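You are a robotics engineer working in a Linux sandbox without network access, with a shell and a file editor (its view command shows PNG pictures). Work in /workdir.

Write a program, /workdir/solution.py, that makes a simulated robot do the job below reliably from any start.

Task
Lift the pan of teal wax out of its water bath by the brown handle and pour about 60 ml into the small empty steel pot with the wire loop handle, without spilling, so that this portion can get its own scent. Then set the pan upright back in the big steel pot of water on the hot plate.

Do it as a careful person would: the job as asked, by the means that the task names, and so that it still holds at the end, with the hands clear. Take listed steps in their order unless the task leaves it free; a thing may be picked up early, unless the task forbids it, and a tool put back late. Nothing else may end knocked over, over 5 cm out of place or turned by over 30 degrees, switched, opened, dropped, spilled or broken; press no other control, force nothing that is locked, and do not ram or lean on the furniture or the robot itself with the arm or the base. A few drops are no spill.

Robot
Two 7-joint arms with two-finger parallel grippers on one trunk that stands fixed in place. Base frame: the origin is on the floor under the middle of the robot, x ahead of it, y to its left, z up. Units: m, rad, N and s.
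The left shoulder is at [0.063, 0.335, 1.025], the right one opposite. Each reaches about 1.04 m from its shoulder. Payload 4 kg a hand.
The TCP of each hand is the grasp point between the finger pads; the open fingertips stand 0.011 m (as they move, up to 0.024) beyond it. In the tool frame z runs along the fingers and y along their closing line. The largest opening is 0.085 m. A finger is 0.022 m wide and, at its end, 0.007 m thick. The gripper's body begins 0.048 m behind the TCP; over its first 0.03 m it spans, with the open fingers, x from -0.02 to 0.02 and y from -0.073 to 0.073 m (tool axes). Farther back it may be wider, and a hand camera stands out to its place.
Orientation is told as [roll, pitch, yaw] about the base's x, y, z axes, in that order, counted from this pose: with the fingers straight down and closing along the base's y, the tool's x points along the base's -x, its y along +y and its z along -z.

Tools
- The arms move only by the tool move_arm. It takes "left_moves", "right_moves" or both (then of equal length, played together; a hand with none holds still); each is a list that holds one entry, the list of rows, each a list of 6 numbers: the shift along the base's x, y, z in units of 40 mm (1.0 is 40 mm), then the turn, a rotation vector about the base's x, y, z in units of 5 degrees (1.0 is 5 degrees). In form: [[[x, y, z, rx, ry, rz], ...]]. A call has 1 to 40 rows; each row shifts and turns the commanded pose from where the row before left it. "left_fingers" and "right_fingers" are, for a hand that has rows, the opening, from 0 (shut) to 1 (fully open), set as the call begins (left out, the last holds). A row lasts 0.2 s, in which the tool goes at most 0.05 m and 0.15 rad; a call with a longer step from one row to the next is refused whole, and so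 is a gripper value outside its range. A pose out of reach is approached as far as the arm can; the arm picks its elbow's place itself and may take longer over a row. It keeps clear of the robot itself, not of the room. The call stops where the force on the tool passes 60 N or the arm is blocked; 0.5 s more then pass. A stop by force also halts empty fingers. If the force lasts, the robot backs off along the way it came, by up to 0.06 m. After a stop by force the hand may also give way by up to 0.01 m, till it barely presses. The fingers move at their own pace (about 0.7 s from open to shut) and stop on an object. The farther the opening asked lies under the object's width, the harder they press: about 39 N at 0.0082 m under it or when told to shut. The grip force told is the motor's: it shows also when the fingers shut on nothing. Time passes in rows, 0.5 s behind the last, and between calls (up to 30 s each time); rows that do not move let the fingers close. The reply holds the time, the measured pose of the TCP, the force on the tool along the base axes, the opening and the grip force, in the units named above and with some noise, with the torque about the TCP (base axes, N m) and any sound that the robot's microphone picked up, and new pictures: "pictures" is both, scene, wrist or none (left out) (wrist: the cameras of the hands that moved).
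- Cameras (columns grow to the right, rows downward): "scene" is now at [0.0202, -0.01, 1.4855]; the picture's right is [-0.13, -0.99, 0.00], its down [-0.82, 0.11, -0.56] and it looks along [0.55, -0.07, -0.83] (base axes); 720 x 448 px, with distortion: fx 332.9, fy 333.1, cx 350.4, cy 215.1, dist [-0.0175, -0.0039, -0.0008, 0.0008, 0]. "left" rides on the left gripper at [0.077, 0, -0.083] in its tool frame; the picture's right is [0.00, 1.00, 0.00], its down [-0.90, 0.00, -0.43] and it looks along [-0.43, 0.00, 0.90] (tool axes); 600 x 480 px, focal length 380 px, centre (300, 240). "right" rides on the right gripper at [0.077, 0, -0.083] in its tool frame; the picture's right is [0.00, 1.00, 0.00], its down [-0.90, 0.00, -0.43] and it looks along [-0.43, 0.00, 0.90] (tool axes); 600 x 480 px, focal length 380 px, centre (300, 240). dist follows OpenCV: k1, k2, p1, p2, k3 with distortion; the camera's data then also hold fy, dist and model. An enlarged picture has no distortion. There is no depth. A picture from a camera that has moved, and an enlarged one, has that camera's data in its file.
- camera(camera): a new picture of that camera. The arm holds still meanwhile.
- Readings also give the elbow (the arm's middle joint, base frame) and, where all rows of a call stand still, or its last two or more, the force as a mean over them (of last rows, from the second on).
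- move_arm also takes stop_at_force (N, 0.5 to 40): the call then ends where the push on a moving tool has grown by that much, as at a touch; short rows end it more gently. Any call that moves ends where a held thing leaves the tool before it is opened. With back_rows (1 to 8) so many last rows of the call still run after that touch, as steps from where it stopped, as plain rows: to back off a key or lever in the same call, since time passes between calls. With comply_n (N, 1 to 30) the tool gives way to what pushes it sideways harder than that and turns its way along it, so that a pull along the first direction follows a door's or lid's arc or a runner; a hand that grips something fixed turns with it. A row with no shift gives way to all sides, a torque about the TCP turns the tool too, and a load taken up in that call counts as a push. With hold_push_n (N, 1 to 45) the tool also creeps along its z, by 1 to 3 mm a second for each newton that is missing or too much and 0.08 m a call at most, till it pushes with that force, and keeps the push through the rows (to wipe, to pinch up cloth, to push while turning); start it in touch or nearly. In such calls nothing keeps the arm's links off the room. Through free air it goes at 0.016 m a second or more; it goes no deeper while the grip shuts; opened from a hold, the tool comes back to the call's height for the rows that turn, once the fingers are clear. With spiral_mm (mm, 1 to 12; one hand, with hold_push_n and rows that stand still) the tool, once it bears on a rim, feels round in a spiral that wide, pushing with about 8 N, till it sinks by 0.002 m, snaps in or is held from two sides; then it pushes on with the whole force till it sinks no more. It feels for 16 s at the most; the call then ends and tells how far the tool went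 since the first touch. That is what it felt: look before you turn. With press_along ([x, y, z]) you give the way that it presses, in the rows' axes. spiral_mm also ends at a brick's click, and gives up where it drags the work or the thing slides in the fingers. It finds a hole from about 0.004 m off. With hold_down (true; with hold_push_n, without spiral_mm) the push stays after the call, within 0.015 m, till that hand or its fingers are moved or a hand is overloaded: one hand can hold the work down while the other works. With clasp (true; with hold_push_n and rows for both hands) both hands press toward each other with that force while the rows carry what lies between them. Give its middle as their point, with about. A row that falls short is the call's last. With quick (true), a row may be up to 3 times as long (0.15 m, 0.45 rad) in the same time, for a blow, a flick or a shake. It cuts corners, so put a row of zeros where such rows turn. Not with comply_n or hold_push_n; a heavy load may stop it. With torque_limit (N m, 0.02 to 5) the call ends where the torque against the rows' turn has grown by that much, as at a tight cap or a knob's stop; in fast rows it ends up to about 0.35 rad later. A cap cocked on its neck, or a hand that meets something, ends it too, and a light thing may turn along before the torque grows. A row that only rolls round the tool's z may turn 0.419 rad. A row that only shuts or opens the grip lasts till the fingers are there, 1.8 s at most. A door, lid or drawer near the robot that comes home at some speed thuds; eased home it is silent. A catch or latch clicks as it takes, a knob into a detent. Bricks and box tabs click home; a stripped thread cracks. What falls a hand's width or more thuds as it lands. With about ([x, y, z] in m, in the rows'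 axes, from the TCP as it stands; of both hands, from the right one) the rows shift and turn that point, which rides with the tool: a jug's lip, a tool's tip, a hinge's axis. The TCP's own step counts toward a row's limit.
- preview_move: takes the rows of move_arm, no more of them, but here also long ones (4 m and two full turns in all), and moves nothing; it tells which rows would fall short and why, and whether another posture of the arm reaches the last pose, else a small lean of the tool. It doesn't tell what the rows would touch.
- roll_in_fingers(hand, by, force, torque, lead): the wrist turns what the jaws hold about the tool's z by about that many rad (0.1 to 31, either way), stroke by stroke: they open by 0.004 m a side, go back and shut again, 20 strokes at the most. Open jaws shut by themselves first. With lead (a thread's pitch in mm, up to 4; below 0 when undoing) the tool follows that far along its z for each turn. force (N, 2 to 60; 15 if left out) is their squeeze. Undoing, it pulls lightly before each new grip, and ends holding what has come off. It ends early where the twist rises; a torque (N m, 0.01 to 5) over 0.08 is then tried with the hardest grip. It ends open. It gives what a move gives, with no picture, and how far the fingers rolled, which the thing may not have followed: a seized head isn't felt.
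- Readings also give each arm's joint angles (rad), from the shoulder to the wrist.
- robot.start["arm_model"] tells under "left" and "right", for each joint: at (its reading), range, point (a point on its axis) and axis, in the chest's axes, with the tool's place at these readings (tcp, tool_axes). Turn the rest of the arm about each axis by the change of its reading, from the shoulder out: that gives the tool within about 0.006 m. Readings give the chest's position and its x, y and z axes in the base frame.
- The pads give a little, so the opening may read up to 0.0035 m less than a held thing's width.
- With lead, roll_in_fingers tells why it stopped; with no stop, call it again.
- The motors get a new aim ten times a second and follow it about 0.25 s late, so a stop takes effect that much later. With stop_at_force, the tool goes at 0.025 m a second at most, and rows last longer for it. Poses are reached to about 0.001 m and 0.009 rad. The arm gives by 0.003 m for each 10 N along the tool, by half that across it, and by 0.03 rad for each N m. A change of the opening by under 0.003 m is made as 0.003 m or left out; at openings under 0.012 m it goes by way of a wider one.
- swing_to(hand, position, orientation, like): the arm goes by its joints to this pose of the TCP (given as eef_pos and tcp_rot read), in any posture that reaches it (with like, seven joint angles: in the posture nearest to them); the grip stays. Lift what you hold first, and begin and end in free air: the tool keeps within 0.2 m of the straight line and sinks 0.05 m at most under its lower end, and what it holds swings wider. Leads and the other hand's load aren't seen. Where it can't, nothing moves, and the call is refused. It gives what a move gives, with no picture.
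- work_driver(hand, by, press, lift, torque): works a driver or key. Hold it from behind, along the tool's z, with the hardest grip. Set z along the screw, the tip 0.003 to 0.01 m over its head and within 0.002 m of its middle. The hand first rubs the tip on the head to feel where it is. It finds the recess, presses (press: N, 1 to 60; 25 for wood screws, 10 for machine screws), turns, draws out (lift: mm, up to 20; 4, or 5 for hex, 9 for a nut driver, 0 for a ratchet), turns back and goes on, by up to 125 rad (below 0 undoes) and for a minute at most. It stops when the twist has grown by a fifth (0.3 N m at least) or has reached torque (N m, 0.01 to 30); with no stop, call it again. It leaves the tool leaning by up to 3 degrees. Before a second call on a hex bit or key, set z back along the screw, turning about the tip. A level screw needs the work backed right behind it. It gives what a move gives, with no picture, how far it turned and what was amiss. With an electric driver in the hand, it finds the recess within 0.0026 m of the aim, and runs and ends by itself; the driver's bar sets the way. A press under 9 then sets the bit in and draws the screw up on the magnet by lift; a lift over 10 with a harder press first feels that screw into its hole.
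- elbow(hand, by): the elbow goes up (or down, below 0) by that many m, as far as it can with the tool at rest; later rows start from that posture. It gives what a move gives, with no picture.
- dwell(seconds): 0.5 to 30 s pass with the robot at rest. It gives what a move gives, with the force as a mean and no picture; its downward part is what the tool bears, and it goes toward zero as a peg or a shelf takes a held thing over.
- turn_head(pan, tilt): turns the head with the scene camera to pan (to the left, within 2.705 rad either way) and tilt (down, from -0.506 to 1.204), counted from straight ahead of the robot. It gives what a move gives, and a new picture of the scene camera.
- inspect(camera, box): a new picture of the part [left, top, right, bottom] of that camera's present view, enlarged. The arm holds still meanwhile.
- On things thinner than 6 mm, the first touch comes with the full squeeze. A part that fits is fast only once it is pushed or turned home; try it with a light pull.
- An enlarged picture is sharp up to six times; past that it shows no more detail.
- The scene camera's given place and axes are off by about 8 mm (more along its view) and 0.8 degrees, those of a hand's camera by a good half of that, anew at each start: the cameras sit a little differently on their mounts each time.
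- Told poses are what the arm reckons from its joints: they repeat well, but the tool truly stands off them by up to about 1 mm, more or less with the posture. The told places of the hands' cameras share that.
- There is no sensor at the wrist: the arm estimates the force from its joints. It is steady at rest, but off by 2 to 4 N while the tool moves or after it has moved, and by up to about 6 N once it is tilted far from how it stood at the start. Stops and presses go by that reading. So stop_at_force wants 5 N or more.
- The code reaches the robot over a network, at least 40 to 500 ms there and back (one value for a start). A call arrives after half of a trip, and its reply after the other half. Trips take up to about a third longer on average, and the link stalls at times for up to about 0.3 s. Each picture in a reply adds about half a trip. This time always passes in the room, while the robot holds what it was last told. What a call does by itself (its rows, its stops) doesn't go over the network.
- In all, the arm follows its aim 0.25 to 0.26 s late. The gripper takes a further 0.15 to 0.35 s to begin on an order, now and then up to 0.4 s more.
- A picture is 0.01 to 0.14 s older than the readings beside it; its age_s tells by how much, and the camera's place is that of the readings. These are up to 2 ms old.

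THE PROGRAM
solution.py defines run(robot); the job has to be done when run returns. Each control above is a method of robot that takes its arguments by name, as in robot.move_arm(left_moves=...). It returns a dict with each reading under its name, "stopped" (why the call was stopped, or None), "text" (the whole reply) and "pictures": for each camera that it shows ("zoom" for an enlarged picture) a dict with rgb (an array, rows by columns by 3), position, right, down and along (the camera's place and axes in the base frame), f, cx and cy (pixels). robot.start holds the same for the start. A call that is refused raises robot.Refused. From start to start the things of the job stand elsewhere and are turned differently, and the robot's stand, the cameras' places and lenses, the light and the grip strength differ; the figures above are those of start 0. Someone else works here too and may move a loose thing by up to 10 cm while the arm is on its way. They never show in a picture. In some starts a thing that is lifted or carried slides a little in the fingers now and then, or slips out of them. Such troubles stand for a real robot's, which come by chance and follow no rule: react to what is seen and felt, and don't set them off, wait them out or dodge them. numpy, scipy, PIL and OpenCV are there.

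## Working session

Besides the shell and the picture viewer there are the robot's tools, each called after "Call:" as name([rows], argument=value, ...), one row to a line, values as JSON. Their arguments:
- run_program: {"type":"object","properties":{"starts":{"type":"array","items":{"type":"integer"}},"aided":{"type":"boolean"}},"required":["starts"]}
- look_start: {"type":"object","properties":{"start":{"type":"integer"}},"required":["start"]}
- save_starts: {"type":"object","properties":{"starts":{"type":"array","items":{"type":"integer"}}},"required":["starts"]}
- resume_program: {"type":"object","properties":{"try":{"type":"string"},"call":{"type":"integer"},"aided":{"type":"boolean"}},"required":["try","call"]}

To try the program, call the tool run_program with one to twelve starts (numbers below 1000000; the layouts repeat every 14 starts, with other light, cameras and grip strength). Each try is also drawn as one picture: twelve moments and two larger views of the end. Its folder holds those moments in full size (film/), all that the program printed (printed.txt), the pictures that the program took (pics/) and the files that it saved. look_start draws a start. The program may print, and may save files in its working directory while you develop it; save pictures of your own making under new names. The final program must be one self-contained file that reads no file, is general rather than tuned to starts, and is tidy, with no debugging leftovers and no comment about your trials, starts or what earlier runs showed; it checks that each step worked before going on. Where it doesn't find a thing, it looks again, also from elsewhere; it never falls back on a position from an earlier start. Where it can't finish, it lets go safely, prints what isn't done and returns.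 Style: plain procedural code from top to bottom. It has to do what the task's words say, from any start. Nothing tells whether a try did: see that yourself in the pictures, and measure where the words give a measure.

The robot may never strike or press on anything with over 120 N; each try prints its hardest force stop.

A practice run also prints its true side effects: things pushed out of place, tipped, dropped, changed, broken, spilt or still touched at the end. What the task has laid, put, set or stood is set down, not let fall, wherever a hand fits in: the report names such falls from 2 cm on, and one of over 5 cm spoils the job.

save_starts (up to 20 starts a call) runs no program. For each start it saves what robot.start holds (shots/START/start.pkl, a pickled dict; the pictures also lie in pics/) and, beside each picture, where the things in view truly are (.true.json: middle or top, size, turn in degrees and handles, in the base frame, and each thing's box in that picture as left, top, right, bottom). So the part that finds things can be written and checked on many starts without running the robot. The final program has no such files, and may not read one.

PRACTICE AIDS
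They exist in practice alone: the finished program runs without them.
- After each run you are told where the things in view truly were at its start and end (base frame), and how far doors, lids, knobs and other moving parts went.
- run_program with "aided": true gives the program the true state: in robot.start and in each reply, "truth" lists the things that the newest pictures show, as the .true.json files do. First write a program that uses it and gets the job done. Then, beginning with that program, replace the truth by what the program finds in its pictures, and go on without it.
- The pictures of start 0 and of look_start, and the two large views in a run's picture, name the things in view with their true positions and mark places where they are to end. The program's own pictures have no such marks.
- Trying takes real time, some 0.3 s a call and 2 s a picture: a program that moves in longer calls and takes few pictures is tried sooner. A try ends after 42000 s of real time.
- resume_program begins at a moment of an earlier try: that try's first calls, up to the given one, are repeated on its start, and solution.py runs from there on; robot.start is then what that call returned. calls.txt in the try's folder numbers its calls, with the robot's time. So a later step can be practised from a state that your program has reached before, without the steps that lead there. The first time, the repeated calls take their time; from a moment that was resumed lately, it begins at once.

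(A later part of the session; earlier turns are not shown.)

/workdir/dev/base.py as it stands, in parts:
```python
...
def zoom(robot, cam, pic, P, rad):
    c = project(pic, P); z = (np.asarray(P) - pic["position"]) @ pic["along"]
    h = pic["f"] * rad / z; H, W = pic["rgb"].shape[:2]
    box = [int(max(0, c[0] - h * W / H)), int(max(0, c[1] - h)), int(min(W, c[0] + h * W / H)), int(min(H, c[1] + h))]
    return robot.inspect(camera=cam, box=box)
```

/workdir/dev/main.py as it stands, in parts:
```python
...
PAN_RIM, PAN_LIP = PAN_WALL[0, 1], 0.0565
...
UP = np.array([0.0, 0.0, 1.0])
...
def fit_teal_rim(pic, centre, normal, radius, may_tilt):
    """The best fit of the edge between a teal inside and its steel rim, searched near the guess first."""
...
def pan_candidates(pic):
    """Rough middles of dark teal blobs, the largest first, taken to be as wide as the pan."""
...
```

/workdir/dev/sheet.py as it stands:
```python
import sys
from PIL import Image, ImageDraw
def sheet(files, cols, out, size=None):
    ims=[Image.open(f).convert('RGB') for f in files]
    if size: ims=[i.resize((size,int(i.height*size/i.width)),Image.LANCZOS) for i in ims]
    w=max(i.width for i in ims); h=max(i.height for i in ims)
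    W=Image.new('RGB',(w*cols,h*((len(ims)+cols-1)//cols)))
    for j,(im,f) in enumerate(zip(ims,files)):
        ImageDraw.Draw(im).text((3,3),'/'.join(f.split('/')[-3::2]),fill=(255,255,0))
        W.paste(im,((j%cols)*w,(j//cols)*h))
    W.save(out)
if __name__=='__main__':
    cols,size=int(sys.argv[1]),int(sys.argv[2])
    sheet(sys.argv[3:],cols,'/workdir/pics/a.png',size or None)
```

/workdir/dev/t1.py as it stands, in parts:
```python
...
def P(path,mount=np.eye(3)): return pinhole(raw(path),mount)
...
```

View /workdir/pics/pots33.png

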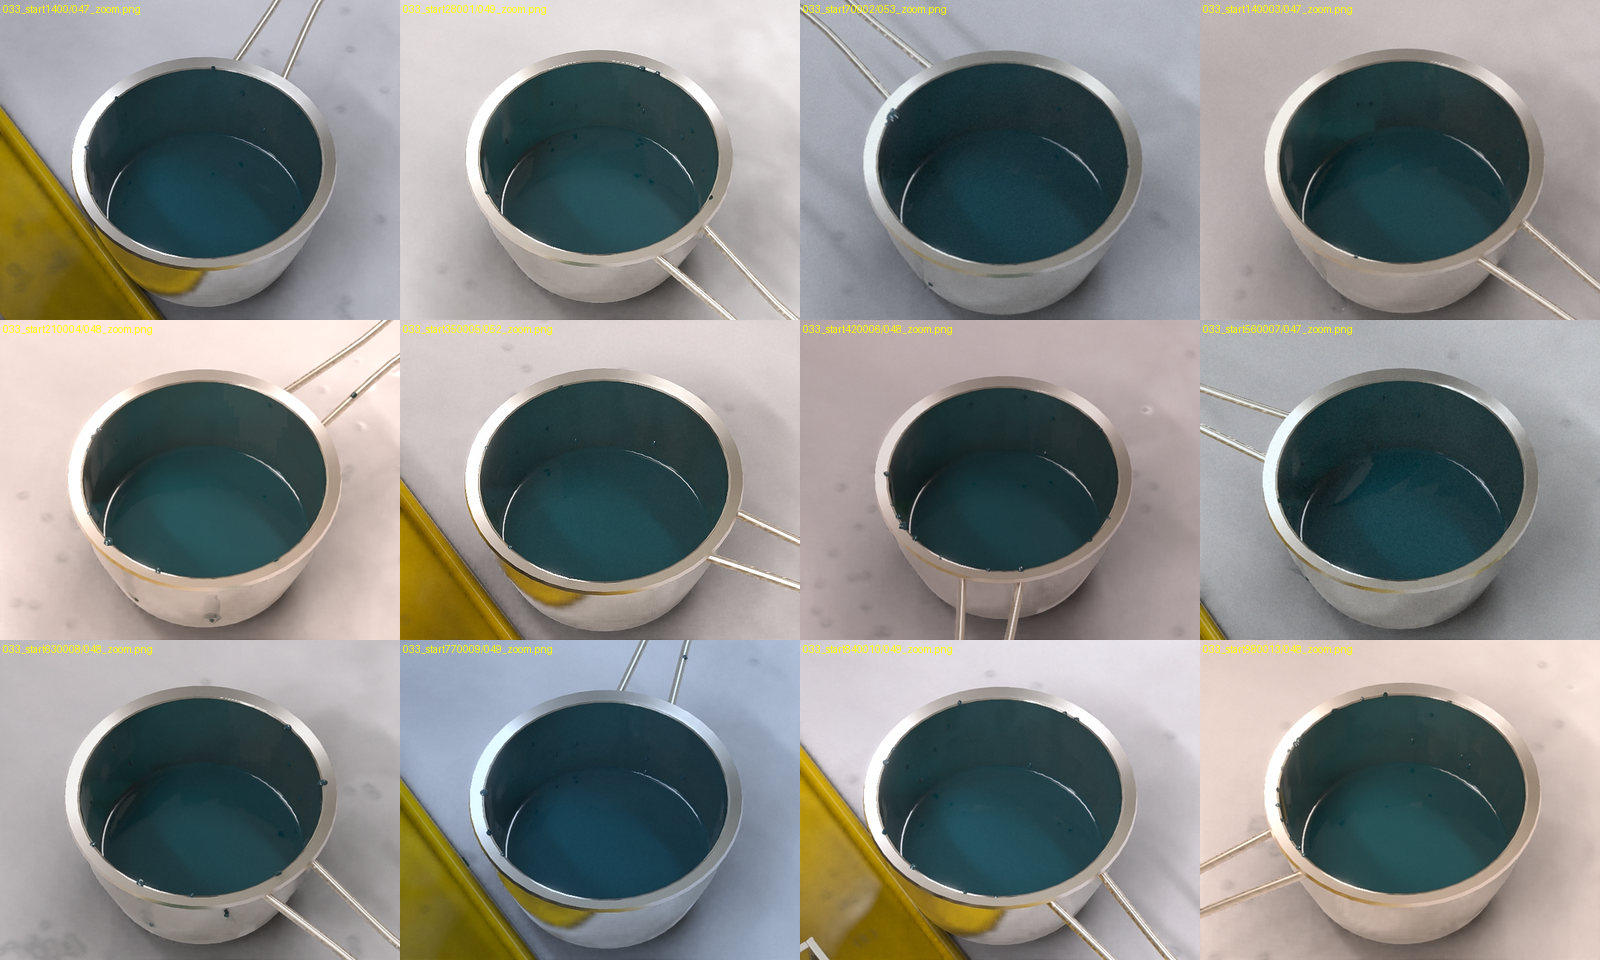

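View /workdir/pics/ends33.png

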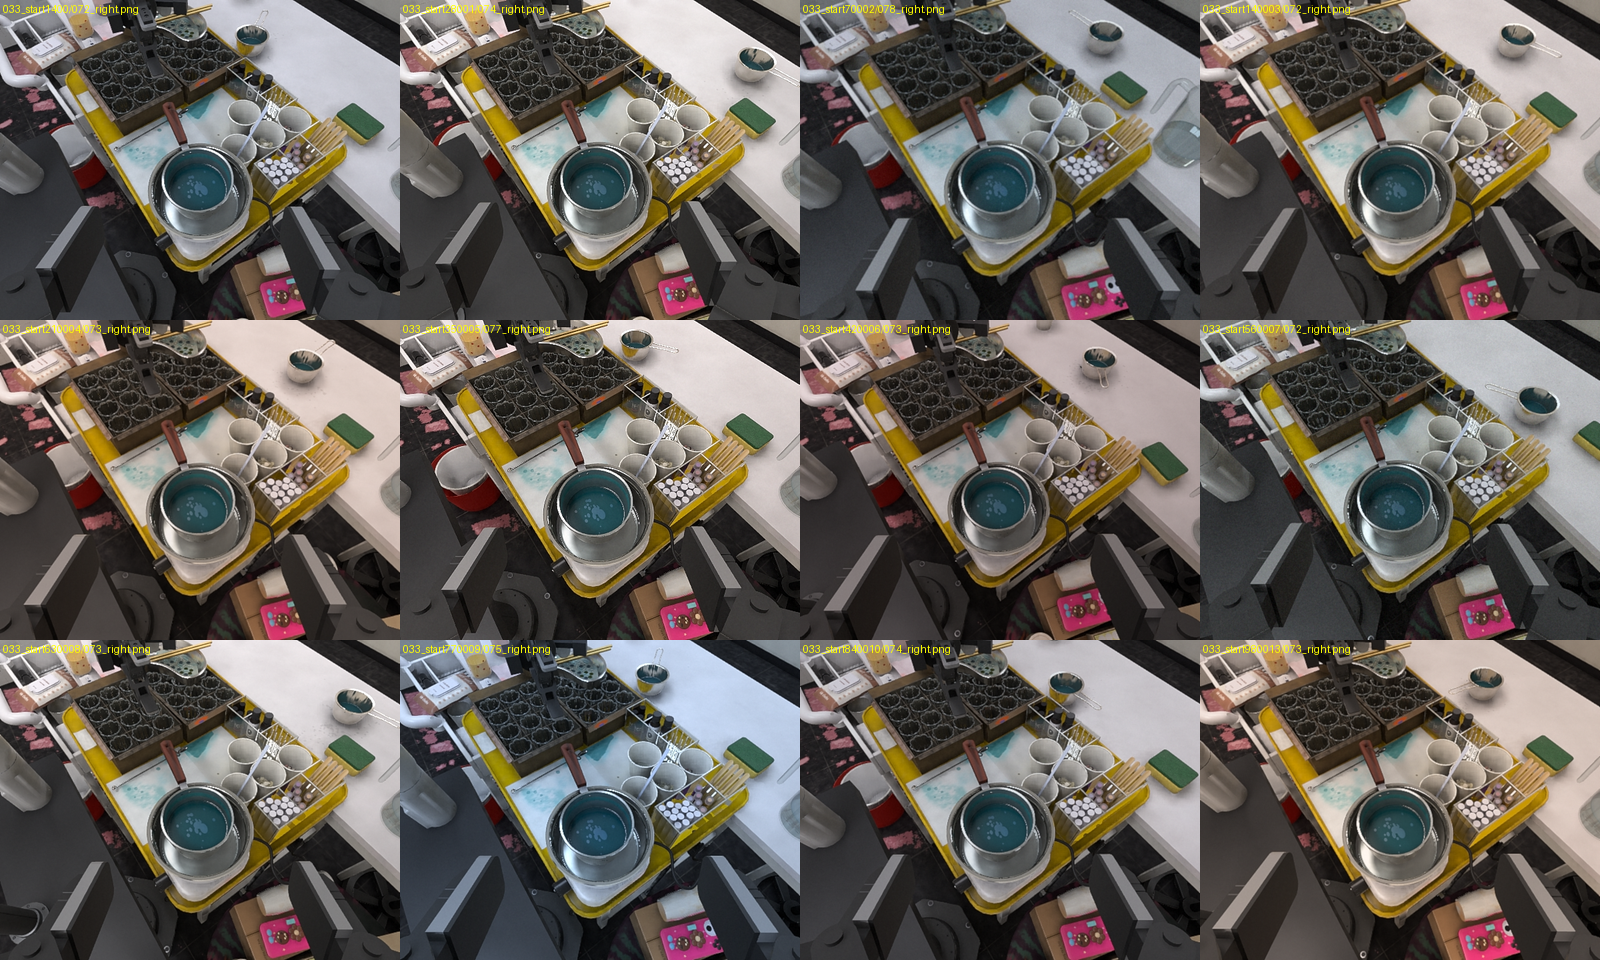

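```bash
cd /workdir/dev; cat > v34.py <<'E'
from t1 import *
from multiprocessing import Pool
from sheet import sheet
import os
def one(d):
    out=[]
    for f in sorted(glob.glob(d+'/pics/*zoom.png')):
        p=P(f)
        for g in pan_candidates(p)[:1]:
            if abs(g[2]-1.18)>0.06: continue
            c,n,sh=fit_teal_rim(p,g,UP,PAN_RIM,True)
            if sh>.85 and n[2]>.99 and abs(c[2]-1.18)<.02: out.append((f,c))
    return d,out
if __name__=='__main__':
    firsts=[]
    with Pool(4) as pool:
        for d,out in pool.map(one,sorted(glob.glob('/workdir/runs/03[23]_*'))):
            bath=[(f,c) for f,c in out if c[0]<.6]; pot=[(f,c) for f,c in out if c[0]>=.6]
            s=os.path.basename(d)
            print(s,'over bath',[f[-12:-9] for f,_ in bath],np.round(1000*(bath[-1][1]-bath[0][1])) if bath else None,
                  'by pot',np.round(1000*(pot[-1][1]-pot[0][1])) if pot else None)
E
python3 v34.py
```

```text
032_start47 over bath ['024', '071'] [11.  1. -2.] by pot [-1.  7. -4.]
032_start48 over bath ['025', '055'] [ 1.  3. -1.] by pot [-2.  4.  0.]
032_start49 over bath ['025', '057'] [2. 1. 2.] by pot [ 2. -1.  1.]
032_start50 over bath ['024', '054'] [-5.  2. -1.] by pot [-4.  4. -2.]
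032_start51 over bath ['024', '054'] [ 0. -0.  0.] by pot [-1.  3.  0.]
032_start52 over bath ['024', '055'] [-3.  2. -5.] by pot [-2. -5. -2.]
032_start53 over bath ['025', '056'] [-6.  8. -1.] by pot [-1.  5. -2.]
032_start54 over bath ['024', '054'] [ 9. -2.  0.] by pot [ 2.  1. -2.]
032_start55 over bath ['024', '055'] [ 4. -0.  2.] by pot [ 2.  3. -2.]
032_start56 over bath ['026', '058'] [-3.  8. -2.] by pot [-8.  7.  1.]
032_start57 over bath ['024', '056'] [ 1. -1. -1.] by pot [ 5.  0. -1.]
032_start58 over bath ['024', '055'] [3. 4. 2.] by pot [-3.  5.  1.]
033_start1400 over bath ['024', '054'] [-1.  0. -2.] by pot [-4.  2. -1.]
033_start140003 over bath ['024', '054'] [-10.  -6.  -1.] by pot [-5. -1.  2.]
033_start210004 over bath ['024', '055'] [-1. -4.  1.] by pot [ 3. -1.  3.]
033_start28001 over bath ['025', '056'] [-3.  0. -2.] by pot [-1. -4.  1.]
033_start350005 over bath ['026', '059'] [-5.  0. -1.] by pot [-4.  2.  0.]
033_start420006 over bath ['025', '055'] [ 3. -6.  1.] by pot [ 1. -6.  1.]
033_start560007 over bath ['024', '054'] [-5.  4. -1.] by pot [-2.  6. -1.]
033_start630008 over bath ['025', '055'] [-9. -4.  2.] by pot [0. 1. 0.]
033_start70002 over bath ['025', '060'] [ 7. -4.  0.] by pot [ 6.  5. -3.]
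033_start770009 over bath ['024', '057'] [ 6. -2. -2.] by pot [ 5.  0. -0.]
033_start840010 over bath ['025', '056'] [ 0. -2.  1.] by pot [-2. -0. -0.]
033_start980013 over bath ['024', '055'] [ 4. -3. -1.] by pot [ 3.  0. -0.]
```

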